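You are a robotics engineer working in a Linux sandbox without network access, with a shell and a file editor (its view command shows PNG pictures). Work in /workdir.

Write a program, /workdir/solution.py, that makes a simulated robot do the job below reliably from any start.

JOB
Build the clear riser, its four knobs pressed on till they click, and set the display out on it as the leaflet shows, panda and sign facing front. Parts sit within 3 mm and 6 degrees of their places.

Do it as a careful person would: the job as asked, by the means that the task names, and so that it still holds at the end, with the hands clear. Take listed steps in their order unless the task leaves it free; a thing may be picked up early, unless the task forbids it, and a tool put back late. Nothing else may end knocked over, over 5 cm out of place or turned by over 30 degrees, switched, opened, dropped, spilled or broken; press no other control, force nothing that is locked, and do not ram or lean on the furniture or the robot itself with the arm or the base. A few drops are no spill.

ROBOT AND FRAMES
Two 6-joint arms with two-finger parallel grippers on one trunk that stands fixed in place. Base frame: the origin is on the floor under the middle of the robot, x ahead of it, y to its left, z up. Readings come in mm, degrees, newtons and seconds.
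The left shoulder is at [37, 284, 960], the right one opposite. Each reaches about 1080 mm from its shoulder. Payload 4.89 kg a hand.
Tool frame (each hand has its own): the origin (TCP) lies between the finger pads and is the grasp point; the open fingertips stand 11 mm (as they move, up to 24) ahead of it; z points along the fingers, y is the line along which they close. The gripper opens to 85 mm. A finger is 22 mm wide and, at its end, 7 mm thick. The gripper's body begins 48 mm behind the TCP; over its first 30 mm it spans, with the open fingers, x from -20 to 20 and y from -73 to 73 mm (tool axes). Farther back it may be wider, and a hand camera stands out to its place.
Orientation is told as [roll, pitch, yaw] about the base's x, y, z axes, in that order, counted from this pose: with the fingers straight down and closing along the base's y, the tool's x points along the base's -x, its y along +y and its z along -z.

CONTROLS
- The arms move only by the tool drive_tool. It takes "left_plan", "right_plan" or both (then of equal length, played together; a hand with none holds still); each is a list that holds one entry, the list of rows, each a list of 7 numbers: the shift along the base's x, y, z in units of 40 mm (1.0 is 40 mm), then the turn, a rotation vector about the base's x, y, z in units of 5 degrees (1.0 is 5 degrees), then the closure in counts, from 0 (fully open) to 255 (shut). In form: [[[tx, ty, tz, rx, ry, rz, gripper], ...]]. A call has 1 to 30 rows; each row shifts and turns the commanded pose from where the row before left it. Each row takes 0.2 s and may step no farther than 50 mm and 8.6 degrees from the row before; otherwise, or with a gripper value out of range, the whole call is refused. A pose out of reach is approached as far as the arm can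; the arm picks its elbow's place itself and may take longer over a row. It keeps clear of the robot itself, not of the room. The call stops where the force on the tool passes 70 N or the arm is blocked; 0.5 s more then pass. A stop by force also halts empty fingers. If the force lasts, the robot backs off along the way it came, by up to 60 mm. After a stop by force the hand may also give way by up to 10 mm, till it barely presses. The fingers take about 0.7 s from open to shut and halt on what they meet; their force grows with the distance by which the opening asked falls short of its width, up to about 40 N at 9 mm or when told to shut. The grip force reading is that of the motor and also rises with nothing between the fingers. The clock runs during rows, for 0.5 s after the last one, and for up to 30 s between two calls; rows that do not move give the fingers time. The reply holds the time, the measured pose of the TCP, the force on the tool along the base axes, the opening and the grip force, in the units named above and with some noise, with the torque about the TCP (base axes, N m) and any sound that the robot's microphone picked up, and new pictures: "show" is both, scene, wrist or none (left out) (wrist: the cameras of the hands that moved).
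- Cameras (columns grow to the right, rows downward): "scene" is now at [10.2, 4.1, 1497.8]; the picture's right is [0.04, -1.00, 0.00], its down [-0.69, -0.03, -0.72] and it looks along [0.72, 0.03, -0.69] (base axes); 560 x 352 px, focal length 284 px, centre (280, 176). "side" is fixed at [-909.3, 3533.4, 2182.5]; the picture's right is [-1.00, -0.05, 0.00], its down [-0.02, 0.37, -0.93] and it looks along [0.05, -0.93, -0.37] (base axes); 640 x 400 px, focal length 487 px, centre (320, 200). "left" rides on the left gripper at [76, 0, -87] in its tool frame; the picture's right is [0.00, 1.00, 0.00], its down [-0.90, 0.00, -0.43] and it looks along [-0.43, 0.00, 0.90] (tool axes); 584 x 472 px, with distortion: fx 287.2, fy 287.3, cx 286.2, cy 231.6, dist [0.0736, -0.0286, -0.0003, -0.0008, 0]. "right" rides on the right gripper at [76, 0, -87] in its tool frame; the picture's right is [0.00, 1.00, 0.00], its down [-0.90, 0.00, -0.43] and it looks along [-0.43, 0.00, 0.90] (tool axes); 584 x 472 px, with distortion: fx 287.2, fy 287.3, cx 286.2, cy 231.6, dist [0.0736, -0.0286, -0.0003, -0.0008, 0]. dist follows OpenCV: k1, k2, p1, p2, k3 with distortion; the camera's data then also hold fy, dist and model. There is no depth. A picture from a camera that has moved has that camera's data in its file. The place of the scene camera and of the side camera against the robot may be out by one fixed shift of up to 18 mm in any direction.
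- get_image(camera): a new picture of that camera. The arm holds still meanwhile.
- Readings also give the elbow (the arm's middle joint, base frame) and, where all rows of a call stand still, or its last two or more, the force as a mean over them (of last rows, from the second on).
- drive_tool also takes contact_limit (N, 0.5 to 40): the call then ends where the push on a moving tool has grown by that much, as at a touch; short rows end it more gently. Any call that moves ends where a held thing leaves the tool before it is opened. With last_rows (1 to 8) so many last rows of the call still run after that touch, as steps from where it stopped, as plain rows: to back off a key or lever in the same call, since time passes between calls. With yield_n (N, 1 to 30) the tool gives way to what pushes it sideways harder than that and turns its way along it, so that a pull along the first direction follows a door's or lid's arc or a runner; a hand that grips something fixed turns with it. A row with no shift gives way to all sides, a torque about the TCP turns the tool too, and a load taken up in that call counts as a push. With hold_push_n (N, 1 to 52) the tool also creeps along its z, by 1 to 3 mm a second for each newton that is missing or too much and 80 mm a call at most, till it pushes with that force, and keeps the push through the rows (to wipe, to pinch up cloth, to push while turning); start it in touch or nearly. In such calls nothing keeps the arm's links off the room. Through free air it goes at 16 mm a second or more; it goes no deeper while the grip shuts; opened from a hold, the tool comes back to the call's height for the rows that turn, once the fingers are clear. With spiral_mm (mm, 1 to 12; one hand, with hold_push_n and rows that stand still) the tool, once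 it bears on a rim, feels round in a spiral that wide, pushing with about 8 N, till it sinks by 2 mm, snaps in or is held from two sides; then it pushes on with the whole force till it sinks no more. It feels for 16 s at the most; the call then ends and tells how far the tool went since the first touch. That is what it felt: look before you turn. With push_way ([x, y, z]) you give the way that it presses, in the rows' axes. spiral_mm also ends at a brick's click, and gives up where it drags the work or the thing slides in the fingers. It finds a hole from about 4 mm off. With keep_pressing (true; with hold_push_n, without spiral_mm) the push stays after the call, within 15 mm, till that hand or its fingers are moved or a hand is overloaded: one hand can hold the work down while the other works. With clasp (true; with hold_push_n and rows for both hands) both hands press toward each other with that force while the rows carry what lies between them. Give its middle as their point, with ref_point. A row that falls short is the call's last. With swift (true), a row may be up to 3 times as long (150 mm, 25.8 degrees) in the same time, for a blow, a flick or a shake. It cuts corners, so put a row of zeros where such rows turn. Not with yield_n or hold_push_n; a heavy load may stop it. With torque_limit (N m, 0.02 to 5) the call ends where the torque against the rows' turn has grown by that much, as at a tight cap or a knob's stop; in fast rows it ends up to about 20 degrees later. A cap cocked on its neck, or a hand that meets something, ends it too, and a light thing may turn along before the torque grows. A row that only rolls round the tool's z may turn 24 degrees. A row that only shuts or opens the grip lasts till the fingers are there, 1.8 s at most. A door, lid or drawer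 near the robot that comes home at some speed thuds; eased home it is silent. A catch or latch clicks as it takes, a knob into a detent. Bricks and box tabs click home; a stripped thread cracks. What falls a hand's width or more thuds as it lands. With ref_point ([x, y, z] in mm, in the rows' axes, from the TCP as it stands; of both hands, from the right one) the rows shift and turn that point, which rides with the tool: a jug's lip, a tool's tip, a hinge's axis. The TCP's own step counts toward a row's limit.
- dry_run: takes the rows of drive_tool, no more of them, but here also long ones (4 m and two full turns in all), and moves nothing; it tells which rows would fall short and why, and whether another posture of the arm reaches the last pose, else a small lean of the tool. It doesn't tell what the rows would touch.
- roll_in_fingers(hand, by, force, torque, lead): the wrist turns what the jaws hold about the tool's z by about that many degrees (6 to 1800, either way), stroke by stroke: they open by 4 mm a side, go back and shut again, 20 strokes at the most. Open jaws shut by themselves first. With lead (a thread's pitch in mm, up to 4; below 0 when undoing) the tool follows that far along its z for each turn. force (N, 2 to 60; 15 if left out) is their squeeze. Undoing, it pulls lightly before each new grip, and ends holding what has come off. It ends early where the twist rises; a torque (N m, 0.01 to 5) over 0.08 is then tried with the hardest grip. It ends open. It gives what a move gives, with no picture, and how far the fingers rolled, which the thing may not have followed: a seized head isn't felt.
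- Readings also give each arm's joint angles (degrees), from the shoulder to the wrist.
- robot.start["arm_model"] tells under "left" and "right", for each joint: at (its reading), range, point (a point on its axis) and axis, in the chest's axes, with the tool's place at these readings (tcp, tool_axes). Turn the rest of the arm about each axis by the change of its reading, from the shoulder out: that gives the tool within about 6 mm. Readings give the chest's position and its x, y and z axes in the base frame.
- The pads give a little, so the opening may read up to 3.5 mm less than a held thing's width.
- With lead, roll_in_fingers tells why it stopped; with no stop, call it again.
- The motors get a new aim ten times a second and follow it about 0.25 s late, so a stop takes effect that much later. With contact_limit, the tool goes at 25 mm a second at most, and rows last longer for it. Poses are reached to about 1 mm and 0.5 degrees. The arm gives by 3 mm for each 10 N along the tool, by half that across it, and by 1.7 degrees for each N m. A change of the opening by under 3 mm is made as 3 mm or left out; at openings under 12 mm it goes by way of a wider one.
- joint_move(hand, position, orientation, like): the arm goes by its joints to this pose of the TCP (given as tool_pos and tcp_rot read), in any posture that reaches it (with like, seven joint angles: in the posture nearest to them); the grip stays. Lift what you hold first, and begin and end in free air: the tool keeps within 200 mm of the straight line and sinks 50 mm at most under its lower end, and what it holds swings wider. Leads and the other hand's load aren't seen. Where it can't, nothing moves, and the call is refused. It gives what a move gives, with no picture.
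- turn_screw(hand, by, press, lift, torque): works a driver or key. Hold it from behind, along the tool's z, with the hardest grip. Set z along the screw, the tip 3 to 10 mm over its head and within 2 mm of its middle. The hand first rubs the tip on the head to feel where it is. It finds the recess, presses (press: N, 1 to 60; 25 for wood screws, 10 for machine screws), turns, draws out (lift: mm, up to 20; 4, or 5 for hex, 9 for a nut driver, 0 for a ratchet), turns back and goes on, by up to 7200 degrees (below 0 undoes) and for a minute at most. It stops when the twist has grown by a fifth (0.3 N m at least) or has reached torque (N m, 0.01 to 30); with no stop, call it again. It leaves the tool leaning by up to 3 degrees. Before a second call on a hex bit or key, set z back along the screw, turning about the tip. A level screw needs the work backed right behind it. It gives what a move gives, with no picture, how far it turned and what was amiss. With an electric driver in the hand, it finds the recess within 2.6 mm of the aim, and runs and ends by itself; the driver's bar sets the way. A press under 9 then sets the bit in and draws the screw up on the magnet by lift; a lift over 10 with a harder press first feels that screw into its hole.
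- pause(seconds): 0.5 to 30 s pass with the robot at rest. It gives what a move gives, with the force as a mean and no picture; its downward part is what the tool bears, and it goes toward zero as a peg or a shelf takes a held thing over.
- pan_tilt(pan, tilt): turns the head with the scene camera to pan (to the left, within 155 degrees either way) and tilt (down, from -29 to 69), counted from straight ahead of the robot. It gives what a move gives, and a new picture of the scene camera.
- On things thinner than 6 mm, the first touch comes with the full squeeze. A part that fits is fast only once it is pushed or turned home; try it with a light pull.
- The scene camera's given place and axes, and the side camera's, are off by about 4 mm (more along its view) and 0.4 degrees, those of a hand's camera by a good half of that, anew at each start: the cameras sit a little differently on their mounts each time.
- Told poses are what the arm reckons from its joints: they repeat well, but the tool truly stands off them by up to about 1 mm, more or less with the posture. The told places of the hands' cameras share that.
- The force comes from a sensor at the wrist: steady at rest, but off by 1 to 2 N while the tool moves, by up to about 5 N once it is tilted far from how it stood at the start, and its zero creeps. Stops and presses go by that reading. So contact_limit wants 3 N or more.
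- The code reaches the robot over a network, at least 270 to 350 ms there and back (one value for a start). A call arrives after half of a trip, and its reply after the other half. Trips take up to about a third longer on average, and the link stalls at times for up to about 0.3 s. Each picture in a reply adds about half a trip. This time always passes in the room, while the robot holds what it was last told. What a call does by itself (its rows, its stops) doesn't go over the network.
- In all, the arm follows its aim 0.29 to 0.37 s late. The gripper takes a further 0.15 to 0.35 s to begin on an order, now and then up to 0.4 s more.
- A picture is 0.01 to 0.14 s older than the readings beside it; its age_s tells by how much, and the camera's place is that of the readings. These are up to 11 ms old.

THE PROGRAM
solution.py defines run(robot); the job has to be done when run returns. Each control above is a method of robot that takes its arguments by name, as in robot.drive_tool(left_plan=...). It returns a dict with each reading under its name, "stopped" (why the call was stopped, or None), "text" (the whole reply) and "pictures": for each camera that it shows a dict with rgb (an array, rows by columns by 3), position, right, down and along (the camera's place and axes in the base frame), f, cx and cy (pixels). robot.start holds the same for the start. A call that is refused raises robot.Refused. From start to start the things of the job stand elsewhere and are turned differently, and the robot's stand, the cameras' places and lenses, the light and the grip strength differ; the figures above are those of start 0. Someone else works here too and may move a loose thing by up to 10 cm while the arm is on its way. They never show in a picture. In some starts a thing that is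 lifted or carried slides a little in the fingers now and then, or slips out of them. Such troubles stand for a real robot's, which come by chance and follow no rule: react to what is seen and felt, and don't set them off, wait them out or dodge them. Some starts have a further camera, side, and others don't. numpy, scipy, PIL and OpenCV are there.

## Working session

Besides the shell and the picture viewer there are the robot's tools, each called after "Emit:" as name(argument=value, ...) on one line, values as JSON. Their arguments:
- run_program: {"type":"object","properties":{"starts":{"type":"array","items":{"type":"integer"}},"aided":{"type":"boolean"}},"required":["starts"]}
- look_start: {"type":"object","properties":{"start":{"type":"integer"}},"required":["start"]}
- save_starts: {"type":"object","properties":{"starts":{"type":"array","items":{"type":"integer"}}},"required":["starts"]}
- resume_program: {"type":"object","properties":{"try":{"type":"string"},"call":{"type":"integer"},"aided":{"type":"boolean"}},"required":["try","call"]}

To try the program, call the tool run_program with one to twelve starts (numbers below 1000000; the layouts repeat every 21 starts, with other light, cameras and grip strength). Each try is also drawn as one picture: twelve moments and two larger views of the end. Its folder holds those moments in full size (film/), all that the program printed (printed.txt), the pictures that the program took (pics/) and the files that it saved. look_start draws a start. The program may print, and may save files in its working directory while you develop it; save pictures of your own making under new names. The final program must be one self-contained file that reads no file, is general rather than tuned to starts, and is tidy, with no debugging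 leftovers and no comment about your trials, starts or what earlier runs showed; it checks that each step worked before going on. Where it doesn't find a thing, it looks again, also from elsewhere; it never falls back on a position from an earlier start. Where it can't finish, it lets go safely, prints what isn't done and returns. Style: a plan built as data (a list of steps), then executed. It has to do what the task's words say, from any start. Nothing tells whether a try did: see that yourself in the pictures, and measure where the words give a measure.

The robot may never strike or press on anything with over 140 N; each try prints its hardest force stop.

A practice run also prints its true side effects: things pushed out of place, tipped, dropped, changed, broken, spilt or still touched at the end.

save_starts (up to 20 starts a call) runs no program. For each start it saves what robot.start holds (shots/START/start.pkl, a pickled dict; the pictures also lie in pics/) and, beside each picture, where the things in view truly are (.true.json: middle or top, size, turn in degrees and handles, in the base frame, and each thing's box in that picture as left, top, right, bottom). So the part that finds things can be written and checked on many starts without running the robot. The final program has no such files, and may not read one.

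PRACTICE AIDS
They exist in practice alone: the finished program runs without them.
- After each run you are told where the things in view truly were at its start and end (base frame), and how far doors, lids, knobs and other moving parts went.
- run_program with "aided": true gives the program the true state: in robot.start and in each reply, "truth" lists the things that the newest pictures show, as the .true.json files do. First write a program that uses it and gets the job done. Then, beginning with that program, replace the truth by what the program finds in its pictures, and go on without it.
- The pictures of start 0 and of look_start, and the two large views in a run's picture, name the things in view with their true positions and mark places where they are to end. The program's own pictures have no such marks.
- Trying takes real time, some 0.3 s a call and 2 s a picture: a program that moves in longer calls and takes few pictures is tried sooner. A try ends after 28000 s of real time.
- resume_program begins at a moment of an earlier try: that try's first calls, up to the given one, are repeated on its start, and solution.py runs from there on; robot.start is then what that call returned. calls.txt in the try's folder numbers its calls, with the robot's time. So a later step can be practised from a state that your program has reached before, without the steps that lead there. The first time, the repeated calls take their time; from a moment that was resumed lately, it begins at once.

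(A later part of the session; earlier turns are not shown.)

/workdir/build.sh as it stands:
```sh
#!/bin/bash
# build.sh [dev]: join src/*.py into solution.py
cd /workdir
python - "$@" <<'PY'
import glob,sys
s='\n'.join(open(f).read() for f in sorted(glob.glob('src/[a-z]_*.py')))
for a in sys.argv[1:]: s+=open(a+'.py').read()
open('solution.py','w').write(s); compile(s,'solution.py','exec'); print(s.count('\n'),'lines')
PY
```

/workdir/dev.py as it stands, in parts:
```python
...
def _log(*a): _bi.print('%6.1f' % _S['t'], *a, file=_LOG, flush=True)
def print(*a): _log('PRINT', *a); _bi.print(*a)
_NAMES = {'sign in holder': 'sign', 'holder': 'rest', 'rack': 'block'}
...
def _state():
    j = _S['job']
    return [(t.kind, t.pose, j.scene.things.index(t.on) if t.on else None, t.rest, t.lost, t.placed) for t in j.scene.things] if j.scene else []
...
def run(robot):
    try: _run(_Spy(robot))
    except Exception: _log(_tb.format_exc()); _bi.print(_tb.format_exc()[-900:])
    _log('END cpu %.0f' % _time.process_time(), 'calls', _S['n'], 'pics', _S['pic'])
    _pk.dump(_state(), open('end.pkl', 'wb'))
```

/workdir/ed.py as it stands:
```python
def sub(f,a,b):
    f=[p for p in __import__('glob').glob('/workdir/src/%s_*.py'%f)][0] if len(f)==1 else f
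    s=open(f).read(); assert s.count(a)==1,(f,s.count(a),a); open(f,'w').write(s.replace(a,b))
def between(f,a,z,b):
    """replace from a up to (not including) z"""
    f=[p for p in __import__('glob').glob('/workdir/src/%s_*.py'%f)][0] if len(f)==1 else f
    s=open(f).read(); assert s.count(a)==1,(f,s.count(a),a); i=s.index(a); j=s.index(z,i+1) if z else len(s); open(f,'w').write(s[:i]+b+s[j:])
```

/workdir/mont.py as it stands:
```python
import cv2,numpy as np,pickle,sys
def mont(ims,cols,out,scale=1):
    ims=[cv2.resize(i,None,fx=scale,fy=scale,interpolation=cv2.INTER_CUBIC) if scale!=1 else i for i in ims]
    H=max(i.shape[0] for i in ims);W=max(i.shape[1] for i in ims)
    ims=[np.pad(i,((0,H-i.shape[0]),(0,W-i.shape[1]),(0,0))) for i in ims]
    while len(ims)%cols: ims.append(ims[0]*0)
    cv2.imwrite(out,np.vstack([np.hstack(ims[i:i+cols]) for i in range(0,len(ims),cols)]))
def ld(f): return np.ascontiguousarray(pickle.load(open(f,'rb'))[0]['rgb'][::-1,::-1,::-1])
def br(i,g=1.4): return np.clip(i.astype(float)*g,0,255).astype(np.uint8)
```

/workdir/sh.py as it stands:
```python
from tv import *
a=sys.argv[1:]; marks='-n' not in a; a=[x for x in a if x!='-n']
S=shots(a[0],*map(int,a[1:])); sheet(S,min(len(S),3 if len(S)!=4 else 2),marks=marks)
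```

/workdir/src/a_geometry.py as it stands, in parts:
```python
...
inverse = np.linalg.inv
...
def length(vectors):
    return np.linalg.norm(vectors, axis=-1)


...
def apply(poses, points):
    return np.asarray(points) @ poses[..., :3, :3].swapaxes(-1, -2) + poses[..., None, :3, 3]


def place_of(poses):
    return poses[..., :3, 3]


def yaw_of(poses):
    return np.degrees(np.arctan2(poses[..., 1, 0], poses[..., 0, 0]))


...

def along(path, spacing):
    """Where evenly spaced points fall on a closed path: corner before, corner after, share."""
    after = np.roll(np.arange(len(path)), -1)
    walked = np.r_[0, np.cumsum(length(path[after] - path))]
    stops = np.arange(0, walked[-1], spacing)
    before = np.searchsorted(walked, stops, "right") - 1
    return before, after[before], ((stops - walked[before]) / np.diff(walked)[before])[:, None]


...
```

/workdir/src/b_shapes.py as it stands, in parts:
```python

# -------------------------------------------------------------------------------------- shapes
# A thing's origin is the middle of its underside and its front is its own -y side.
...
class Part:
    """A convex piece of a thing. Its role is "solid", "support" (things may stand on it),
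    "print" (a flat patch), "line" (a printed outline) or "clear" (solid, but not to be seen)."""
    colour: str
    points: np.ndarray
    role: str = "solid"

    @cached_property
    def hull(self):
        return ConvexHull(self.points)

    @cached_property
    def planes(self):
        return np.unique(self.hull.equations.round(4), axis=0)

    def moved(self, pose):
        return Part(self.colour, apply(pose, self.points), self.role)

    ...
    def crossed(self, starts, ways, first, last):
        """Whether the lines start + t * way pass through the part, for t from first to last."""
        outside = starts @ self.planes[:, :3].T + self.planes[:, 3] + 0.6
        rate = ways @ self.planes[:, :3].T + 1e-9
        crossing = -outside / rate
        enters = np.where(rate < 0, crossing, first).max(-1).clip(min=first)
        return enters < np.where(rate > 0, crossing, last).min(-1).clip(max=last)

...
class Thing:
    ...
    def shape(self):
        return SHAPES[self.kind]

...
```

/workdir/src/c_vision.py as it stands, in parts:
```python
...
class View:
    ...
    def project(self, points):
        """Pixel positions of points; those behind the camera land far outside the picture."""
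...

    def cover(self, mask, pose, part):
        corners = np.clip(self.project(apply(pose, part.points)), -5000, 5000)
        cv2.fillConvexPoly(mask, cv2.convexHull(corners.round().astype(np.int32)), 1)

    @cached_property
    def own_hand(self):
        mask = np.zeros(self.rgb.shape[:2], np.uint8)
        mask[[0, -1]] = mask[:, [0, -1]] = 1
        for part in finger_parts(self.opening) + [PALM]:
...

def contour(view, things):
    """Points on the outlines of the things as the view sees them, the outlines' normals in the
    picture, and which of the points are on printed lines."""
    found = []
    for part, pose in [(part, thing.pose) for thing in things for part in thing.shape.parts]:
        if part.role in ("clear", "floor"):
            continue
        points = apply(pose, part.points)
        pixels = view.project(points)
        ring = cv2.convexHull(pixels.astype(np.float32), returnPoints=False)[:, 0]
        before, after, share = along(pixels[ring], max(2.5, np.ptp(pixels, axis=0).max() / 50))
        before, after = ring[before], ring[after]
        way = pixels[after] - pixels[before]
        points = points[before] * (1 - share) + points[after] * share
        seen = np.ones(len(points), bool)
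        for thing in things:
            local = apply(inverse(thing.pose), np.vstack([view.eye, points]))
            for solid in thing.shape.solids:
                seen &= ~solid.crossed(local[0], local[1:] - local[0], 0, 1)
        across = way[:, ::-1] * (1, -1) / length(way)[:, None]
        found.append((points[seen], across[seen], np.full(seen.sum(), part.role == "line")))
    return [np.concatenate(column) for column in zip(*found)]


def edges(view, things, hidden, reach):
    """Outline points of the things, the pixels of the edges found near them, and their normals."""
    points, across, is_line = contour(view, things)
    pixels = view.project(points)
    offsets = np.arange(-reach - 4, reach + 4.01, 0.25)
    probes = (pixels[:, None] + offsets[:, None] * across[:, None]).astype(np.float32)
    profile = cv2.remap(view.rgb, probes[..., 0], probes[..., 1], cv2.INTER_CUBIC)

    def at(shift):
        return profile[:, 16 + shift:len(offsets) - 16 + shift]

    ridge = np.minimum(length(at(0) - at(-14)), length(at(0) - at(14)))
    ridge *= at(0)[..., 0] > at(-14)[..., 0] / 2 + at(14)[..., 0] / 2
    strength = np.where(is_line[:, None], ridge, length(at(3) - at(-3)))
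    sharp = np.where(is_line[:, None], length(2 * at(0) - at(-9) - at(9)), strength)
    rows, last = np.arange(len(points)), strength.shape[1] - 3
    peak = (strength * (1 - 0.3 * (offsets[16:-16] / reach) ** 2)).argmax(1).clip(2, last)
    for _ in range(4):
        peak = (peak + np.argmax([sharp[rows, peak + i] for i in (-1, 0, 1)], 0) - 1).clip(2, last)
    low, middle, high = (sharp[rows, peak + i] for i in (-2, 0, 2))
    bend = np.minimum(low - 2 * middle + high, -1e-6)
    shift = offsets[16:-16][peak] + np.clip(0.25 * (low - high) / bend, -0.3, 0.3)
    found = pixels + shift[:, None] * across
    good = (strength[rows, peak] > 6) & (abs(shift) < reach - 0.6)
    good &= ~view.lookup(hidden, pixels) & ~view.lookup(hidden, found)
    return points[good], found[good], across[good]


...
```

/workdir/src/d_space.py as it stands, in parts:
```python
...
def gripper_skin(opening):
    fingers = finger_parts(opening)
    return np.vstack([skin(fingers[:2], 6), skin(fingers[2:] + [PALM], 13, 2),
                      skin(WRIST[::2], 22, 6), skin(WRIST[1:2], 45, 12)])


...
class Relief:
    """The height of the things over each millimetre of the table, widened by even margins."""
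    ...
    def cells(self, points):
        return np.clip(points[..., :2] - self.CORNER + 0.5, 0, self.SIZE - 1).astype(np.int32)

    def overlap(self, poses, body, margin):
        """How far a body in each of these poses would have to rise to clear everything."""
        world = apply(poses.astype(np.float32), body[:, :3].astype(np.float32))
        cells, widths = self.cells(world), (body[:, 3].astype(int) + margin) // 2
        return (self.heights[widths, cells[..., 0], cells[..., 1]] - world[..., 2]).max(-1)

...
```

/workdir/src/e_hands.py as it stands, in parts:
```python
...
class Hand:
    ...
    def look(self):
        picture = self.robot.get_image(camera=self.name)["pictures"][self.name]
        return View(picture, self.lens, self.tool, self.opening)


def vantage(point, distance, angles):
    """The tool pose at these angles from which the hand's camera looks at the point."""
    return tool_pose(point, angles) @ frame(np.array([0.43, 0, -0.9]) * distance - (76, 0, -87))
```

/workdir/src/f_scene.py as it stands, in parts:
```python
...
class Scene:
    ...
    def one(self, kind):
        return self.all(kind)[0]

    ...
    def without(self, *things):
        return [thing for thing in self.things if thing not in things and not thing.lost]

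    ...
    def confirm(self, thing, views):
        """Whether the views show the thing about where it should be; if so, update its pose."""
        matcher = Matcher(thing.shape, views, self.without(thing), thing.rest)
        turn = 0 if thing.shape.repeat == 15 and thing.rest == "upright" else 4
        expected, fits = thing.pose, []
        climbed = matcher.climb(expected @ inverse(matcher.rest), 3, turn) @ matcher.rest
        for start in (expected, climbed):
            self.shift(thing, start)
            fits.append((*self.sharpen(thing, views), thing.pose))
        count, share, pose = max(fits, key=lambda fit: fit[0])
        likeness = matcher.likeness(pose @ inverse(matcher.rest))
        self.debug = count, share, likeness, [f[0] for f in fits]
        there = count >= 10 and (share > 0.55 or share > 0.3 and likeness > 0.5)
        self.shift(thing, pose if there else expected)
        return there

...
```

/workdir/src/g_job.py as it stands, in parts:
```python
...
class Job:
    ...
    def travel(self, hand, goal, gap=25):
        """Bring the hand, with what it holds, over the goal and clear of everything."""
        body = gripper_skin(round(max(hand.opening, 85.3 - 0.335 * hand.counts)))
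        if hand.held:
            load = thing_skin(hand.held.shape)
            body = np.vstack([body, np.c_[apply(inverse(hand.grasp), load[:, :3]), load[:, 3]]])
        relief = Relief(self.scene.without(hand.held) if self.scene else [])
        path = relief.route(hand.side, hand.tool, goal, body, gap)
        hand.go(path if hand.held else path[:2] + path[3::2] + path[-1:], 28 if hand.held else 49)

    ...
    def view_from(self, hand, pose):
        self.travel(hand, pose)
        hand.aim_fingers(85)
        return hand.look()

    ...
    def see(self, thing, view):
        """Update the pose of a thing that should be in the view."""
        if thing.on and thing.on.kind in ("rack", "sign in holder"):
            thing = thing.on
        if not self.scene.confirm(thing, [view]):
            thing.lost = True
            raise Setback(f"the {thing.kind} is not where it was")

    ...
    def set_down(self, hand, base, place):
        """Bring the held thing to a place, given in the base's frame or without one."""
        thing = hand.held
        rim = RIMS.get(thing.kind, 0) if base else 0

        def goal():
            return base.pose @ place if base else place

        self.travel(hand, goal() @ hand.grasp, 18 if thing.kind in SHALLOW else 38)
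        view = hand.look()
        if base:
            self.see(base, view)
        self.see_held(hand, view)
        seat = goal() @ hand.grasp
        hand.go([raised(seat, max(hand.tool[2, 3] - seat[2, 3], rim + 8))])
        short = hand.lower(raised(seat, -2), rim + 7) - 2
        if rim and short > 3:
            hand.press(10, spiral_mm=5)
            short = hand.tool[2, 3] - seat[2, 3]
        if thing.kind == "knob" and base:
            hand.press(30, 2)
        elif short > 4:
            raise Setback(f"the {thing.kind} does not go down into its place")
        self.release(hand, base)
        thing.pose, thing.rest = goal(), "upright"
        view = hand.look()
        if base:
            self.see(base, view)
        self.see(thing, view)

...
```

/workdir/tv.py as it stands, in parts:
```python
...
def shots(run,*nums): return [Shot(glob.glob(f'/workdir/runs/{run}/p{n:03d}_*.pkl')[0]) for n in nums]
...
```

Emit:
run_program(starts=[0,1,4], aided=true)

```text
start 0: the program ran to its end; ended at 391 s after 152 calls; force stops 0; side effects: none; picture: runs/009_start0/film.png
truly, at the start (base frame, mm): riser plinth middle [903.0, 40.0, 756.0], turned -91.0 degrees; riser post middle [956.0, 454.0, 801.0], turned -89.0 degrees; riser post middle [956.0, 406.0, 801.0], turned -89.0 degrees; riser post middle [957.0, 358.0, 801.0], turned -89.0 degrees; riser post middle [958.0, 310.0, 801.0], turned -89.0 degrees; clear riser deck middle [688.0, 64.0, 755.0], turned 97.0 degrees; small cocoa tub middle [789.0, -239.0, 784.0], turned -104.0 degrees; small cocoa tub middle [968.0, -341.0, 784.0], turned 11.0 degrees; panda ornament middle [854.0, -469.0, 780.0], turned 110.0 degrees; oblong sweet dish middle [653.0, -201.0,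 750.0], turned 82.0 degrees; foil truffle middle [660.0, -376.0, 750.0], turned 139.0 degrees; foil truffle middle [856.0, -224.0, 750.0], turned 96.0 degrees; foil truffle middle [882.0, -393.0, 750.0], turned -79.0 degrees; roast sample tin middle [784.0, 308.0, 771.0], turned -175.0 degrees; roast sample tin middle [787.0, 554.0, 771.0], turned 82.0 degrees; roast sample tin middle [705.0, 303.0, 771.0], turned 136.0 degrees
truly, at the end (base frame, mm): riser plinth middle [797.0, 52.0, 756.0], turned -89.0 degrees; riser post middle [769.0, 90.0, 767.0], turned -119.0 degrees; riser post middle [793.0, 214.0, 803.0], turned -105.0 degrees; riser post middle [871.0, -111.0, 803.0], turned -150.0 degrees; riser post middle [868.0, 215.0, 803.0], turned -104.0 degrees; clear riser deck middle [631.0, 63.0, 755.0], turned 90.0 degrees; small cocoa tub middle [789.0, -239.0, 784.0], turned -104.0 degrees; small cocoa tub middle [968.0, -341.0, 784.0], turned 11.0 degrees; panda ornament middle [854.0, -469.0, 780.0], turned 110.0 degrees; oblong sweet dish middle [653.0, -201.0, 750.0], turned 82.0 degrees; foil truffle middle [660.0, -376.0, 750.0], turned 139.0 degrees; foil truffle middle [856.0, -224.0, 750.0], turned 96.0 degrees; foil truffle middle [882.0, -393.0, 750.0], turned -79.0 degrees; roast sample tin middle [784.0, 308.0, 771.0], turned -175.0 degrees; roast sample tin middle [787.0, 554.0, 771.0], turned 82.0 degrees; roast sample tin middle [705.0, 303.0, 771.0], turned 136.0 degrees
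stand post 4 in the plinth: the plinth is not where it was; trying again
stand post 4 in the plinth: the plinth is not where it was; trying again
stand post 4 in the plinth: the plinth is not where it was; trying again
stand post 4 in the plinth: the plinth is not where it was; trying again
stand post 4 in the plinth: the plinth is not where it was; trying again
stand post 4 in the plinth: the plinth is not where it was; trying again
stand post 4 in the plinth: the plinth is not where it was; trying again
stand post 4 in the plinth: the plinth is not where it was; trying again
Stopped: too many attempts. Not done: stand post 4 in the plinth; stand the sign in its slot; set the yellow tin in its socket; set the orange tin in its socket; set the blue tin in its socket; lay the deck on the posts; press on knob 1; press on knob 2; press on knob 3; press on knob 4; set the green tub on its mark; set the red tub on its mark; set the dish on its mark; set the panda on its mark; lay truffle 1 in the dish; lay truffle 2 in the dish; lay truffle 3 in the dish; move the hands clear

start 1: the program ran to its end; ended at 315 s after 126 calls; force stops 0; side effects: none; picture: runs/009_start1/film.png
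truly, at the start (base frame, mm): riser plinth middle [876.0, 27.0, 756.0], turned -90.0 degrees; riser post middle [939.0, 475.0, 801.0], turned -90.0 degrees; riser post middle [939.0, 427.0, 801.0], turned -90.0 degrees; riser post middle [938.0, 379.0, 801.0], turned -90.0 degrees; riser post middle [938.0, 331.0, 801.0], turned -90.0 degrees; clear riser deck middle [689.0, 26.0, 755.0], turned -93.0 degrees; small cocoa tub middle [920.0, -256.0, 784.0], turned -78.0 degrees; small cocoa tub middle [816.0, -359.0, 784.0], turned 62.0 degrees; panda ornament middle [674.0, -206.0, 780.0], turned -101.0 degrees; oblong sweet dish middle [816.0, -251.0, 750.0], turned -90.0 degrees; foil truffle middle [627.0, -301.0, 750.0], turned -73.0 degrees; foil truffle middle [983.0, -298.0, 750.0], turned -39.0 degrees; foil truffle middle [723.0, -460.0, 750.0], turned -142.0 degrees; roast sample tin middle [747.0, 532.0, 771.0], turned -28.0 degrees; roast sample tin middle [765.0, 286.0, 771.0], turned 31.0 degrees; roast sample tin middle [848.0, 566.0, 771.0], turned 125.0 degrees
truly, at the end (base frame, mm): riser plinth middle [803.0, 39.0, 756.0], turned -90.0 degrees; riser post middle [939.0, 475.0, 801.0], turned -90.0 degrees; riser post middle [770.0, 53.0, 767.0], turned -135.0 degrees; riser post middle [876.0, 202.0, 803.0], turned -104.0 degrees; clear riser deck middle [619.0, 45.0, 755.0], turned -90.0 degrees; small cocoa tub middle [920.0, -256.0, 784.0], turned -78.0 degrees; small cocoa tub middle [816.0, -359.0, 784.0], turned 62.0 degrees; panda ornament middle [674.0, -206.0, 780.0], turned -101.0 degrees; oblong sweet dish middle [816.0, -251.0, 750.0], turned -90.0 degrees; foil truffle middle [627.0, -301.0, 750.0], turned -73.0 degrees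; foil truffle middle [983.0, -298.0, 750.0], turned -39.0 degrees; foil truffle middle [723.0, -460.0, 750.0], turned -142.0 degrees; roast sample tin middle [747.0, 532.0, 771.0], turned -28.0 degrees; roast sample tin middle [765.0, 286.0, 771.0], turned 31.0 degrees; roast sample tin middle [848.0, 566.0, 771.0], turned 125.0 degrees; cocoa sign middle [695.0, -305.0, 776.0], turned -98.0 degrees
stand post 2 in the plinth: the plinth is not where it was; trying again
stand post 2 in the plinth: the plinth is not where it was; trying again
stand post 2 in the plinth: the plinth is not where it was; trying again
stand post 2 in the plinth: the plinth is not where it was; trying again
stand post 2 in the plinth: the plinth is not where it was; trying again
stand post 2 in the plinth: the plinth is not where it was; trying again
stand post 2 in the plinth: the plinth is not where it was; trying again
stand post 2 in the plinth: the plinth is not where it was; trying again
Stopped: too many attempts. Not done: stand post 2 in the plinth; stand post 3 in the plinth; stand post 4 in the plinth; stand the sign in its slot; set the yellow tin in its socket; set the orange tin in its socket; set the blue tin in its socket; lay the deck on the posts; press on knob 1; press on knob 2; press on knob 3; press on knob 4; set the green tub on its mark; set the red tub on its mark; set the dish on its mark; set the panda on its mark; lay truffle 1 in the dish; lay truffle 2 in the dish; lay truffle 3 in the dish; move the hands clear

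start 4: the program ran to its end; ended at 479 s after 172 calls; force stops 0; side effects: none; picture: runs/009_start4/film.png
truly, at the start (base frame, mm): riser plinth middle [884.0, 151.0, 756.0], turned -85.0 degrees; riser post middle [947.0, 544.0, 801.0], turned -88.0 degrees; riser post middle [949.0, 496.0, 801.0], turned -88.0 degrees; riser post middle [950.0, 448.0, 801.0], turned -88.0 degrees; riser post middle [952.0, 400.0, 801.0], turned -88.0 degrees; clear riser deck middle [683.0, 71.0, 755.0], turned -92.0 degrees; small cocoa tub middle [972.0, -314.0, 784.0], turned 75.0 degrees; small cocoa tub middle [801.0, -259.0, 784.0], turned 12.0 degrees; panda ornament middle [717.0, -374.0, 780.0], turned -178.0 degrees; oblong sweet dish middle [852.0, -119.0, 750.0], turned 84.0 degrees; foil truffle middle [715.0, -293.0, 750.0], turned -11.0 degrees; foil truffle middle [730.0, -238.0, 750.0], turned -97.0 degrees; roast sample tin middle [952.0, 662.0, 771.0], turned 32.0 degrees; roast sample tin middle [730.0, 471.0, 771.0], turned 39.0 degrees; roast sample tin middle [800.0, 601.0, 771.0], turned -165.0 degrees; cocoa sign middle [661.0, -201.0, 776.0], turned -115.0 degrees
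truly, at the end (base frame, mm): riser plinth middle [804.0, 113.0, 756.0], turned -88.0 degrees; riser post middle [805.0, -49.0, 803.0], turned -135.0 degrees; riser post middle [797.0, 276.0, 803.0], turned -103.0 degrees; riser post middle [881.0, -48.0, 803.0], turned -146.0 degrees; riser post middle [872.0, 278.0, 803.0], turned -94.0 degrees; clear riser deck middle [622.0, 77.0, 755.0], turned -89.0 degrees; small cocoa tub middle [972.0, -314.0, 784.0], turned 75.0 degrees; small cocoa tub middle [801.0, -259.0, 784.0], turned 12.0 degrees; panda ornament middle [717.0, -374.0, 780.0], turned -178.0 degrees; oblong sweet dish middle [852.0, -119.0, 750.0], turned 84.0 degrees; foil truffle middle [1003.0, -121.0, 750.0], turned 87.0 degrees; foil truffle middle [730.0, -238.0, 750.0], turned -97.0 degrees; roast sample tin middle [952.0, 662.0, 771.0], turned 32.0 degrees; roast sample tin middle [730.0, 471.0, 771.0], turned 39.0 degrees; roast sample tin middle [800.0, 601.0, 771.0], turned -165.0 degrees; cocoa sign middle [744.0, 3.0, 790.0], turned -88.0 degrees
stand the sign in its slot: the sign in holder is not where it was; trying again
stand the sign in its slot: the sign in holder is not where it was; trying again
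stand the sign in its slot: the right arm was stopped: stopped in row 3 (right hand): the held thing left the tool; the commanded pose is now the measured one; trying again
stand the sign in its slot: the sign is not where it was; trying again
stand the sign in its slot: the sign is not where it was; trying again
stand the sign in its slot: the right arm was stopped: stopped in row 3 (right hand): the held thing left the tool; the commanded pose is now the measured one; trying again
stand the sign in its slot: the sign is not where it was; trying again
stand the sign in its slot: the fingers met something above the sign; trying again
Stopped: too many attempts. Not done: stand the sign in its slot; set the yellow tin in its socket; set the orange tin in its socket; set the blue tin in its socket; lay the deck on the posts; press on knob 1; press on knob 2; press on knob 3; press on knob 4; set the green tub on its mark; set the red tub on its mark; set the dish on its mark; set the panda on its mark; lay truffle 1 in the dish; lay truffle 2 in the dish; lay truffle 3 in the dish; move the hands clear
```

```bash
cd /workdir && python - <<'EOF'
from ed import *
sub('dev.py',"def print(*a): _log('PRINT', *a); _bi.print(*a)","def print(*a): _log('PRINT', *a); _S['hist'].append(' '.join(map(str, a))[:110])")
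sub('dev.py',"    _pk.dump(_state(), open('end.pkl', 'wb'))","    _pk.dump(_state(), open('end.pkl', 'wb')); _bi.print(len(_S['hist']) - 1, 'setbacks;', _S['hist'][-1:])")
EOF
cat > lg.sh <<'EOF'
#!/bin/bash
# lg.sh run 'from regex' nlines [all]
f=/workdir/runs/$1/log.txt
if [ -z "$4" ]; then sed -n "/$2/,\$p" $f | grep -v '  #' | head -$3 | cut -c1-190; else sed -n "/$2/,\$p" $f | head -$3 | cut -c1-230; fi | sed 's/  */ /g; s/^ //'
EOF
chmod +x lg.sh; ./lg.sh 009_start0 'calibrated' 75 | grep -v look; echo; ./lg.sh 009_start1 'stand post 2' 12; echo;  ./lg.sh 009_start4 'STEP stand the sign' 60
```

```text
92.9 calibrated 0.16 [[-1.16, -1.67, 2.01, 0.02, 0.15, -0.32, -0.46], [2.44, 1.85, 0.53, 0.33, 0.09, 0.24, -0.71]]
92.9 confirm plinth True n 1090 share 0.67 like 0.76 [np.int64(1090), np.int64(1089)] [902.1 39.4 740. ] -91.0 err [-0.9 -0.6 0. ] yaw 0.0 tilt 0.0/0 0.5s
92.9 confirm rack True n 724 share 0.85 like 0.87 [np.int64(724), np.int64(722)] [955.6 382.1 740. ] 91.0 no truth 0.9s
92.9 confirm leaflet True n 202 share 0.51 like 0.87 [np.int64(202), np.int64(142)] [1065.3 257.9 740.5] -92.2 no truth 0.3s
92.9 confirm red tub True n 182 share 0.62 like 0.74 [np.int64(182), np.int64(181)] [ 967.5 -341.5 740. ] 10.8 err [-0.5 -0.5 -0.2] yaw -0.2 tilt 0.0/0 0.3s
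92.9 confirm green tub True n 216 share 0.51 like 0.57 [np.int64(216), np.int64(211)] [ 787.4 -239.3 740. ] 76.8 err [-1.6 -0.3 -0.2] yaw 0.8 tilt 0.0/0 0.3s
92.9 confirm yellow tin True n 227 share 0.63 like 0.88 [np.int64(227), np.int64(226)] [783. 308.3 740. ] 0.0 err [-1. 0.3 -0.2] yaw -0.0 tilt 0.0/0 0.2s
92.9 confirm orange tin True n 161 share 0.64 like 0.73 [np.int64(161), np.int64(157)] [785.4 554.3 740. ] 0.0 err [-1.6 0.3 -0.2] yaw -0.0 tilt 0.0/0 0.2s
92.9 confirm blue tin True n 216 share 0.67 like 0.67 [np.int64(215), np.int64(216)] [703.5 303.7 740. ] 0.0 err [-1.5 0.7 -0.2] yaw -0.0 tilt 0.0/0 0.2s
92.9 confirm sign in holder True n 327 share 0.58 like 0.93 [np.int64(327), np.int64(326)] [ 789.9 -346.1 740. ] 64.3 err [-1.1 -0.1 -0. ] yaw 0.3 tilt 0.0/0 0.3s
92.9 confirm panda True n 222 share 0.53 like 0.80 [np.int64(221), np.int64(222)] [ 853.2 -471.9 740. ] 109.2 err [-0.8 -2.9 -0.5] yaw -0.8 tilt 0.0/0 0.6s
92.9 confirm dish True n 133 share 0.56 like 0.96 [np.int64(133), np.int64(129)] [ 652.9 -201.9 740. ] 82.4 err [-0.1 -0.9 0. ] yaw 0.4 tilt 0.0/0 0.2s
92.9 confirm truffle True n 45 share 0.63 like 0.67 [np.int64(45), np.int64(42)] [ 854.4 -224.1 740. ] 0.0 err [-27.6 168.9 -0.2] yaw 0.0 tilt 0.0/0 0.2s
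92.9 confirm truffle True n 40 share 0.67 like 0.68 [np.int64(39), np.int64(40)] [ 881. -394.3 740. ] 0.0 err [-1. -1.3 -0.2] yaw 0.0 tilt 0.0/0 0.1s
92.9 confirm truffle True n 29 share 0.60 like 0.68 [np.int64(29), np.int64(28)] [ 657.9 -376. 740. ] 0.0 err [-2.1 -0. -0.2] yaw -0.0 tilt 0.0/0 0.2s
92.9 confirm knob True n 57 share 0.72 like 0.71 [np.int64(56), np.int64(57)] [858.9 338.4 740. ] 0.0 err [ 10.9 -96.6 0. ] yaw 0.0 tilt 0.0/0 0.2s
92.9 confirm knob True n 46 share 0.71 like 0.69 [np.int64(46), np.int64(46)] [846.6 436.2 740. ] 0.0 err [-1.4 1.2 0. ] yaw 0.0 tilt 0.0/0 0.1s
92.9 confirm knob True n 42 share 0.70 like 0.69 [np.int64(42), np.int64(41)] [901.2 292. 740. ] 0.0 err [ 53.2 -143. 0. ] yaw 0.0 tilt 0.0/0 0.1s
92.9 confirm knob True n 48 share 0.77 like 0.67 [np.int64(48), np.int64(48)] [838.9 281.9 740. ] 0.0 err [ -9.1 -153.1 0. ] yaw 0.0 tilt 0.0/0 0.2s
92.9 STEP slide the deck to the table's edge call 39
92.9 plan deck [686.8 64.5 740.4] -> [631. 64.5 740. ] L c0.4 w4 o19 | lean 0 roll -62 spare 251 | lean 0 roll -68 spare 303 0.3s
105.0 confirm deck True n 32 share 1.00 like 1.00 [np.int64(32), np.int64(32)] [686.9 65.1 740.4] 96.8 err [-1.1 1.1 0.4] yaw -0.2 tilt 0.0/0 0.1s
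125.1 confirm deck True n 286 share 0.94 like 0.92 [np.int64(286), np.int64(285)] [630.9 63.4 740. ] 90.2 err [-0.1 0.4 0. ] yaw 0.2 tilt 0.0/0 0.1s
125.1 STEP draw the plinth within reach call 50
125.1 plan plinth [902.1 39.4 740. ] -> [795.9 50. 740. ] L c0.0 w36 o52 | lean 0 roll 15 spare 64 | lean 0 roll 17 spare 166 0.5s
131.2 confirm plinth True n 417 share 0.64 like 0.66 [np.int64(417), np.int64(393)] [902. 40.3 740. ] -90.8 err [-1. 0.3 0. ] yaw 0.2 tilt 0.0/0 0.2s
151.2 confirm plinth True n 443 share 0.71 like 0.64 [np.int64(443), np.int64(438)] [796.1 52.1 740. ] -89.5 err [-0.9 0.1 0. ] yaw -0.5 tilt 0.0/0 0.2s
151.2 STEP stand post 1 in the plinth call 61
151.2 plan post [956.9 310.1 745. ] -> [868.3 215.7 747. ] L c0.7 w15 o30 | lean 5 roll 45 spare 30 | lean 5 roll 36 spare 102 0.4s
156.7 confirm rack True n 287 share 0.77 like 0.92 [np.int64(287), np.int64(279)] [955.9 381.4 740. ] 90.9 no truth 0.3s
168.8 confirm plinth True n 45 share 0.94 like 1.00 [np.int64(44), np.int64(45)] [796.7 51.9 740. ] -89.3 err [-0.3 -0.1 0. ] yaw -0.3 tilt 0.0/0 0.2s
168.8 held before post err [-0.5 -0.2 0.4] yaw 0.0 tilt 0.4/0
168.8 held after err [ 0.3 0.8 -0.4] yaw 0.0 tilt 0.2/0 change [ 0.6 1. -0.8] 0.1 deg [0.86, 0.56, 0.72, 0.67, 0.5, 0.53, 0.5, 0.47, 0.45]
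180.6 confirm plinth True n 129 share 0.82 like 1.00 [np.int64(129), np.int64(129)] [796.5 51.4 740. ] -89.2 err [-0.5 -0.6 0. ] yaw -0.2 tilt 0.0/0 0.2s
180.6 confirm post True n 99 share 0.82 like 0.49 [np.int64(99), np.int64(99)] [867.6 215.3 747. ] 75.8 err [-0.4 0.3 0.6] yaw -0.0 tilt 0.0/0 0.1s
180.6 STEP stand post 2 in the plinth call 74
180.6 plan post [956.3 357.4 745. ] -> [ 872.3 -110.5 747. ] L c3.2 w15 o30 | lean 20 roll 43 spare 75 | lean 20 roll 11 spare 29 0.5s
185.1 confirm rack True n 438 share 0.86 like 0.91 [np.int64(433), np.int64(438)] [956.1 381.7 740. ] 90.9 no truth 0.2s
200.8 confirm plinth True n 29 share 0.64 like 0.92 [np.int64(29), np.int64(6)] [796.4 52.7 740. ] -89.8 err [-0.6 0.7 -0. ] yaw -0.8 tilt 0.0/0 0.2s
200.8 held before post err [-0.7 0. 0.9] yaw 0.0 tilt 0.1/0
200.8 held after err [ 1. -0.2 -0.8] yaw 0.0 tilt 0.7/0 change [ 1. -0. -1.7] 0.8 deg [0.89, 0.59, 0.58, 0.47, 0.49, 0.51, 0.49, 0.52, 0.56]
218.9 confirm plinth True n 116 share 0.72 like 0.99 [np.int64(116), np.int64(116)] [795.3 52.1 740. ] -89.5 err [-1.7 0.1 -0. ] yaw -0.5 tilt 0.0/0 0.3s
218.9 confirm post True n 105 share 0.71 like 0.62 [np.int64(105), np.int64(105)] [ 870.3 -110.2 747. ] 30.5 err [-0.7 0.8 0.6] yaw 0.0 tilt 0.0/0 0.0s
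218.9 STEP stand post 3 in the plinth call 88
218.9 plan post [955.7 405.7 745. ] -> [791.2 215.1 747. ] L c0.4 w15 o30 | lean 0 roll 38 spare 24 | lean 0 roll 36 spare 160 0.5s
224.9 confirm rack True n 239 share 0.86 like 0.96 [np.int64(239), np.int64(237)] [955.9 381.5 740. ] 90.9 no truth 0.2s
238.8 confirm plinth True n 223 share 0.64 like 0.76 [np.int64(223), np.int64(213)] [797.3 52.2 740. ] -89.4 err [ 0.3 0.2 -0. ] yaw -0.4 tilt 0.0/0 0.3s
238.8 held before post err [-0.2 -0.3 0.4] yaw 0.0 tilt 0.4/1
238.8 held after err [-0.1 0.2 -0.2] yaw 0.0 tilt 0.7/1 change [ 0.4 0.7 -0.6] 0.3 deg [0.87, 0.78, 0.77, 0.53, 0.44, 0.49, 0.44, 0.41, 0.48]
251.0 confirm plinth True n 325 share 0.71 like 0.84 [np.int64(325), np.int64(324)] [797. 51.7 740. ] -89.4 err [ 0. -0.3 -0. ] yaw -0.4 tilt 0.0/0 0.3s
251.0 confirm post True n 92 share 0.81 like 0.35 [np.int64(88), np.int64(92)] [792.6 214.4 747. ] 75.6 err [-0.4 0.4 0.6] yaw 0.0 tilt 0.0/0 0.1s
251.0 STEP stand post 4 in the plinth call 101
251.0 plan post [954.7 453.5 745. ] -> [ 796.1 -111.4 747. ] L c0.7 w15 o30 | lean 5 roll -10 spare 47 | lean 5 roll -17 spare 34 0.5s
256.5 confirm rack True n 200 share 0.86 like 0.90 [np.int64(199), np.int64(200)] [956. 381.8 740. ] 91.0 no truth 0.1s

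188.3 STEP stand post 2 in the plinth call 76
188.3 plan post [937.9 378.6 745. ] -> [ 877.6 -124.7 747. ] L c3.6 w15 o30 | lean 20 roll 41 spare 97 | lean 20 roll -4 spare 21 0.4s
192.1 look p029_take_l
192.1 confirm rack True n 414 share 0.83 like 0.92 [np.int64(414), np.int64(413)] [938.1 402.6 740. ] 89.9 no truth 0.2s
200.6 look p030_take_l
207.3 look p031_set_down_l
207.3 confirm plinth False n 0 share 0.00 like 0.00 [np.int64(0), np.int64(0)] [803. 37.8 740. ] -89.6 err [ 0. -1.2 0. ] yaw 0.4 tilt 0.0/0 0.2s
207.3 PRINT stand post 2 in the plinth: the plinth is not where it was; trying again
212.3 look p032_search_l
218.3 look p033_search_l
218.3 discover plinth True upright like 0.75 [802.9 38.2 740. ] -89.6 err [-0.1 -0.8 0. ] yaw 0.4 tilt 0.0/0 0.4s
223.4 look p034_set_down_l

321.1 STEP stand the sign in its slot call 118
321.1 plan sign [ 661.5 -200. 746. ] -> [746.7 1.7 760. ] R c0.9 w4 o19 | lean 0 roll -57 spare 286 | lean 0 roll -69 spare 117 0.2s
332.6 look p041_take_r
332.6 confirm sign in holder False n 60 share 0.15 like 0.25 [np.int64(60), np.int64(55)] [ 661.5 -200. 740. ] 65.3 no truth 0.2s
332.6 PRINT stand the sign in its slot: the sign in holder is not where it was; trying again
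338.6 look p042_search_r
345.1 look p043_search_r
345.1 discover sign in holder True upright like 0.86 [ 672.5 -152.5 740. ] 53.1 no truth 0.3s
345.1 plan sign [ 672.5 -152.5 746. ] -> [746.7 1.7 760. ] R c1.0 w4 o19 | lean 0 roll -41 spare 258 | lean 0 roll -69 spare 117 0.2s
350.1 look p044_take_r
350.1 confirm sign in holder False n 74 share 0.17 like 0.33 [np.int64(70), np.int64(74)] [ 672.5 -152.5 740. ] 53.1 no truth 0.2s
350.1 PRINT stand the sign in its slot: the sign in holder is not where it was; trying again
352.3 PRINT stand the sign in its slot: the right arm was stopped: stopped in row 3 (right hand): the held thing left the tool; the commanded pose is now the measured one; trying again
357.0 look p045_search_r
363.1 look p046_search_r
363.1 discover sign in holder True upright like 0.88 [ 702.5 -127.9 740. ] 51.8 no truth 0.3s
363.1 plan sign [ 702.5 -127.9 746. ] -> [746.7 1.7 760. ] R c1.0 w4 o19 | lean 0 roll -38 spare 220 | lean 0 roll -69 spare 117 0.2s
368.0 look p047_take_r
368.0 confirm sign in holder True n 234 share 0.57 like 0.76 [np.int64(229), np.int64(234)] [ 702.9 -126.8 740. ] 51.9 no truth 0.2s
374.4 look p048_take_r
378.3 look p049_set_down_r
378.3 confirm plinth True n 247 share 0.60 like 0.52 [np.int64(247), np.int64(79)] [806.1 113.4 740. ] -89.2 err [2.1 0.4 0. ] yaw -1.2 tilt 0.0/0 0.4s
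378.3 held before sign no truth
378.3 held after no truth change [ 0.1 -0.2 0.9] 0.2 deg [1.1, 0.9, 0.5, 0.0, 1.0, 0.0, 0.0, 0.5, 0.5]
390.0 look p050_set_down_r
390.0 confirm plinth True n 343 share 0.54 like 0.53 [np.int64(343), np.int64(185)] [805.3 113.3 740. ] -89.0 err [ 1.3 0.3 -0. ] yaw -1.0 tilt 0.0/0 0.4s
390.0 confirm sign True n 16 share 0.40 like 0.60 [np.int64(13), np.int64(16)] [750.9 -5. 760. ] -82.5 no truth 0.1s
390.0 plan sign [750.9 -5. 760. ] -> [747.2 2.3 760. ] L c0.4 w4 o19 | lean 0 roll -60 spare 112 | lean 0 roll -67 spare 119 0.2s
401.9 look p051_take_l
401.9 confirm sign False n 24 share 0.55 like 0.41 [np.int64(7), np.int64(24)] [750.9 -5. 760. ] -82.5 no truth 0.1s
401.9 PRINT stand the sign in its slot: the sign is not where it was; trying again
412.7 look p052_search_r
419.2 look p053_search_r
419.2 discover sign True upright like 0.82 [747.5 1.5 760. ] 91.2 no truth 0.3s
419.2 plan sign [747.5 1.5 760. ] -> [747.2 2.3 760. ] R c2.2 w4 o19 | lean 0 roll 111 spare 116 | lean 0 roll -69 spare 116 0.2s
426.7 look p054_take_r
426.7 confirm sign False n 7 share 0.15 like -1.89 [np.int64(7), np.int64(5)] [747.5 1.5 760. ] 91.2 no truth 0.1s
426.7 PRINT stand the sign in its slot: the sign is not where it was; trying again
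428.8 PRINT stand the sign in its slot: the right arm was stopped: stopped in row 3 (right hand): the held thing left the tool; the commanded pose is now the measured one; trying again
438.2 look p055_search_l
444.3 look p056_search_l
444.3 discover sign True upright like 0.94 [740.1 1.7 760. ] 87.1 no truth 0.3s
444.3 plan sign [740.1 1.7 760. ] -> [747.2 2.3 760. ] L c2.1 w4 o19 | lean 0 roll 109 spare 124 | lean 0 roll -67 spare 119 0.2s
449.2 look p057_take_l
449.2 confirm sign False n 14 share 0.39 like 0.35 [np.int64(14), np.int64(12)] [740.1 1.7 760. ] 87.1 err [-3.9 -1.3 -0. ] yaw 175.1 tilt 0.0/5 0.1s
449.2 PRINT stand the sign in its slot: the sign is not where it was; trying again
455.8 look p058_search_l
461.9 look p059_search_l
461.9 discover sign True upright like 0.81 [742.8 2.1 760. ] 91.5 no truth 0.3s
461.9 plan sign [742.8 2.1 760. ] -> [747.2 2.3 760. ] R c2.2 w4 o19 | lean 0 roll 111 spare 120 | lean 0 roll -69 spare 116 0.2s
473.3 look p060_take_r
473.3 confirm sign True n 31 share 0.61 like 0.00 [np.int64(31), np.int64(31)] [741.3 0.2 760. ] 92.0 no truth 0.1s
479.1 PRINT stand the sign in its slot: the fingers met something above the sign; trying again
479.1 PRINT Stopped: too many attempts. Not done: stand the sign in its slot; set the yellow tin in its socket; set the orange tin in its socket; set the blue tin in its socket; lay the dec
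479.1 END cpu 39 calls 172 pics 60
```

```bash
cd /workdir && ./lg.sh 009_start4 'STEP stand the sign' 48 all | grep '#'; python sh.py 009_start4 41 42 44 48 49 50
```

```text
327.4 #119 l 20 d [-264.3 569.7 149. ] g 188 -> [539.7, 519.8, 1059.8] F [0.2, -0.3, 0.5] w 22.8 0.0 
332.6 #120 r 17 d [ 121.1 320.8 -269.5] g 198 -> [661.7, -199.4, 790.6] F [0.3, -0.4, -0.1] w 18.6 0.1 
338.6 #122 r 21 d [-54.1 63.7 152.9] g 198 -> [606.9, -136.8, 943.4] F [0.4, -0.2, -0.1] w 18.6 0.2 
345.1 #124 r 18 d [ 0.7 -127.5 0.1] g 1 -> [607.5, -264.5, 943.6] F [0.0, 0.4, -0.2] w 84.7 0.1 
350.1 #126 r 10 d [ 65. 112. -153.2] g 198 -> [672.6, -153.4, 792.6] F [-1.4, -4.8, 7.5] w 35.0 8.8 
352.3 #128 r 19 d [-54.1 65.3 150.9] g 198 -> [671.6, -152.2, 851.2] F [-0.1, 0.3, -0.6] w 35.3 7.6 stopped in row 3: the held thing left the tool; the commanded pose is now the measured one
357.0 #129 r 18 d [-53.1 64.1 92.3] g 198 -> [618.8, -87.9, 943.3] F [0.3, -0.1, -0.4] w 35.3 8.0 
363.1 #131 r 18 d [ -0.3 -128.9 0.2] g 1 -> [619.1, -217.3, 943.5] F [-0.1, 0.4, -0.5] w 84.7 0.0 
368.0 #133 r 10 d [ 83.4 89.4 -137.5] g 198 -> [702.8, -127.2, 806.4] F [-0.3, -0.2, 0.0] w 19.4 0.1 
370.1 #135 r 2 d [0.1 0.4 0. ] g 198 -> [702.8, -127.2, 806.5] F [-0.3, 0.0, -0.3] w 19.4 0.1 
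372.2 #136 r 5 d [ 0.1 0.4 -16.1] g 198 {'contact_limit': 6} -> [702.7, -126.5, 790.5] F [0.3, 0.1, 0.2] w 19.4 0.1 
374.4 #137 r 4 d [0. 0. 0.] g 255 -> [702.7, -126.7, 790.4] F [0.4, -0.1, 0.0] w 4.2 25.3 
378.3 #139 r 11 d [ 44. 128.3 64.1] g 255 -> [745.9, 2.3, 854.1] F [0.0, 0.0, -0.2] w 4.2 25.2 
380.8 #141 r 2 d [1.6 0.3 0. ] g 255 -> [748.0, 2.2, 854.4] F [-0.3, 0.0, -0.6] w 4.2 24.9 
385.8 #142 r 20 d [ -0.5 0.4 -52.9] g 255 {'contact_limit': 4} -> [746.7, 3.2, 804.6] F [0.0, 0.3, 0.4] w 4.2 25.1 stopped in row 20: TOUCH
387.9 #143 r 4 d [0. 0. 0.] g 220 -> [746.7, 3.2, 804.7] F [0.1, 0.2, -0.1] w 12.2 0.1 
390.0 #144 r 5 d [ 0. 0. 66.] g 220 -> [747.3, 3.1, 870.7] F [0.2, 0.2, -0.4] w 12.2 0.1 
396.4 #146 r 20 d [-207.3 -523.1 189.3] g 220 -> [539.5, -519.7, 1059.8] F [0.8, 0.4, -0.3] w 12.2 0.1 
401.9 #147 l 22 d [ 211.2 -524.8 -190.6] g 198 -> [750.5, -5.7, 869.0] F [-0.1, 0.7, 0.3] w 18.6 0.0 
```

```bash
cd /workdir && cat > t9.py <<'EOF'
from tv import *
s=shots('009_start4',41)[0]
print([(t.kind,t.lost) for t in s.things if 'sign' in t.kind])
R=Relief(s.scene.without(None)); t=s.scene.one('sign')
print(R.heights[:,*R.cells(place_of(t.pose))])
print(R.overlap(s.tool[None],gripper_skin(19),14), s.tool)
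for p in t.shape.parts: print(p.moved(t.pose).planes)
EOF
python t9.py
```

```text
[('sign in holder', False), ('sign', False)]
[806. 806. 806. 806. 806. 806. 806. 806. 806. 806. 806. 806. 806. 806. 806.]
[39.8] [[  -0.4   -0.9   -0.   661.7]
 [  -0.9    0.4    0.  -199.4]
 [   0.     0.    -1.   790.6]
 [   0.     0.     0.     1. ]]
[[  -1.     0.    -0.   651.5]
 [  -0.9    0.4   -0.   682.6]
 [  -0.7   -0.7    0.   311.5]
 [  -0.7    0.7    0.   579.4]
 [  -0.4   -0.9    0.    54.3]
 [  -0.    -1.    -0.  -212.6]
 [  -0.     0.    -1.   746. ]
 [  -0.    -0.     1.  -806. ]
 [   0.     1.    -0.   137.3]
 [   0.4    0.9    0.  -134.3]
 [   0.7   -0.7   -0.  -613.5]
 [   0.7    0.7    0.  -386.7]
 [   0.9   -0.4    0.  -686.6]
 [   1.    -0.     0.  -685.7]]
```

```bash
cd /workdir && python - <<'EOF'
from ed import *
sub('b','''    def moved(self, pose):''','''    def silhouette(self, eye):
        """The two ends of each edge that parts the facets facing the eye from the others."""
        hull = self.hull
        facing = hull.equations[:, :3] @ eye + hull.equations[:, 3] > 0
        facet, corner = np.nonzero(facing[:, None] & ~facing[hull.neighbors])
        return [self.points[hull.simplices[facet, (corner + i) % 3]] for i in (1, 2)]

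    def moved(self, pose):''')
between('c','''    def cover(self''','''    @cached_property
    def own_hand''','''    def cover(self, mask, pose, part):
        points = apply(pose, part.points)
        points = points[(points - self.eye) @ self.camera[:3, 2] > 10]
        if len(points):
            corners = self.project(points).round().astype(np.int32)
            cv2.fillConvexPoly(mask, cv2.convexHull(corners), 1)

''')
between('c','''def contour(view, things):''','''def edges(''','''def contour(view, things):
    """Points on the outlines of the things as the view sees them, the outlines' normals in the
    picture, and which of the points are on printed lines."""
    found = []
    for thing in things:
        eye = apply(inverse(thing.pose), [view.eye])[0]
        for part in thing.shape.parts:
            if part.role in ("clear", "floor"):
                continue
            first, second = part.silhouette(eye)
            ray = (first + second) / 2 - eye
            spans = view.picture["f"] * length(np.cross(second - first, ray)) / length(ray) ** 2
            edge, share = spread_over(spans, np.clip(spans.sum() / 150, 2.5, 8))
            way = (second - first)[edge]
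            points = first[edge] + share * way
            found.append((apply(thing.pose, points),
                          apply(thing.pose, points + way / length(way)[:, None]),
                          np.full(len(points), part.role == "line")))
    points, onward, is_line = (np.concatenate(column) for column in zip(*found))
    seen = np.ones(len(points), bool)
    for thing in things:
        local = apply(inverse(thing.pose), np.vstack([view.eye, points]))
        for solid in thing.shape.solids:
            seen &= ~solid.crossed(local[0], local[1:] - local[0], 0, 1)
    way = view.project(onward[seen]) - view.project(points[seen])
    return points[seen], way[:, ::-1] * (1, -1) / (length(way)[:, None] + 1e-9), is_line[seen]


''')
between('a','def along(','''# ----------------------------------------------------------------------------------''' if False else None,'''def spread_over(spans, spacing):
    """Where evenly spaced points fall on a chain of spans: on which span, and at what share."""
    walked = np.r_[0, np.cumsum(spans)]
    stops = np.arange(0, walked[-1], spacing)
    span = np.searchsorted(walked, stops, "right") - 1
    return span, ((stops - walked[span]) / spans[span])[:, None]


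def trace(corners, spacing):
    """Evenly spaced points around a polygon."""
    sides = np.roll(corners, -1, 0) - corners
    side, share = spread_over(length(sides), spacing)
    return corners[side] + share * sides[side]
''')
sub('g','''        body = gripper_skin(round(max(hand.opening, 85.3 - 0.335 * hand.counts)))
''','''        body = np.vstack([gripper_skin(round(opening))
                          for opening in (hand.opening, 85.3 - 0.335 * hand.counts)])
''')
sub('f',"[f[0] for f in fits]","[int(f[0]) for f in fits]")
sub('g','''        view = hand.look()
        if base:
            self.see(base, view)
        self.see(thing, view)
''','''        if thing.kind == "sign":
            view = self.view_from(hand, vantage(thing.centre, 200, (0, -15, yaw_of(thing.pose) + 90)))
        else:
            view = hand.look()
        if base:
            self.see(base, view)
        self.see(thing, view)
''')
EOF
head -5 src/b_shapes.py; tail -22 src/a_geometry.py; cat > t9.py <<'EOF'
from tv import *
for run,ns in (('009_start1',[31]),('009_start0',[25,29,33]),('009_start4',[49,50])):
  for s in shots(run,*ns):
    t=s.scene.one('plinth'); t0=time.time(); r=s.scene.confirm(t,[s.view]); o=[o for o in s.truth if 'plinth' in o['name']]
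    print(s.name[-22:],r,s.scene.debug,place_of(t.pose),yaw_of(t.pose).round(1),o and (o[0]['centre'],o[0]['yaw']),round(time.time()-t0,2))
EOF
OMP_NUM_THREADS=1 python t9.py
```

```text
# -------------------------------------------------------------------------------------- shapes
# A thing's origin is the middle of its underside and its front is its own -y side.

@dataclass(eq=False)


def outline(half_x, half_y, corner):
    """The corners of a rounded rectangle."""
    arc = np.radians(np.linspace(0, 90, 7 if corner > 6 else 3))
    quarter = np.c_[half_x - corner * (1 - np.cos(arc)), half_y - corner * (1 - np.sin(arc))]
    return np.vstack([quarter, quarter[::-1] * (-1, 1), -quarter, quarter[::-1] * (1, -1)])


def spread_over(spans, spacing):
    """Where evenly spaced points fall on a chain of spans: on which span, and at what share."""
    walked = np.r_[0, np.cumsum(spans)]
    stops = np.arange(0, walked[-1], spacing)
    span = np.searchsorted(walked, stops, "right") - 1
    return span, ((stops - walked[span]) / spans[span])[:, None]


def trace(corners, spacing):
    """Evenly spaced points around a polygon."""
    sides = np.roll(corners, -1, 0) - corners
    side, share = spread_over(length(sides), spacing)
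    return corners[side] + share * sides[side]
t1/p031_set_down_l.pkl True (np.int64(69), np.float64(0.8961038961038961), np.float64(0.9935952617278018), [69, 69]) [801.7  37.8 740. ] -89.7 ([803.0, 39.0, 756.0], -90.0) 0.2
start0/p025_take_l.pkl False (np.int64(8), np.float64(1.0), 0, [8, 8]) [796.1  52.1 740. ] -89.5 ([797.0, 52.0, 756.0], -89.0) 0.15
start0/p029_take_l.pkl False (np.int64(0), np.float64(0.0), 0, [0, 0]) [796.5  51.4 740. ] -89.2 ([797.0, 52.0, 756.0], -89.0) 0.13
start0/p033_take_l.pkl False (np.int64(0), np.float64(0.0), 0, [0, 0]) [795.3  52.1 740. ] -89.5 ([797.0, 52.0, 756.0], -89.0) 0.14
t4/p049_set_down_r.pkl True (np.int64(205), np.float64(0.5857142857142857), np.float64(0.5139518288482141), [205, 61]) [806.2 113.4 740. ] -89.3 ([804.0, 113.0, 756.0], -88.0) 0.2
t4/p050_set_down_r.pkl False (np.int64(301), np.float64(0.525305410122164), np.float64(0.4972989775543952), [301, 168]) [806.1 113.4 740. ] -89.2 ([804.0, 113.0, 756.0], -88.0) 0.22
```

```bash
cd /workdir && sed -i 's/there = count >= 10 and (share > 0.55 or share > 0.3 and likeness > 0.5)/there = count >= 10 and (share > 0.5 or share > 0.3 and likeness > 0.4)/' src/f_scene.py && ./build.sh dev && python sh.py 009_start4 49 50
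```

```text
1578 lines
```

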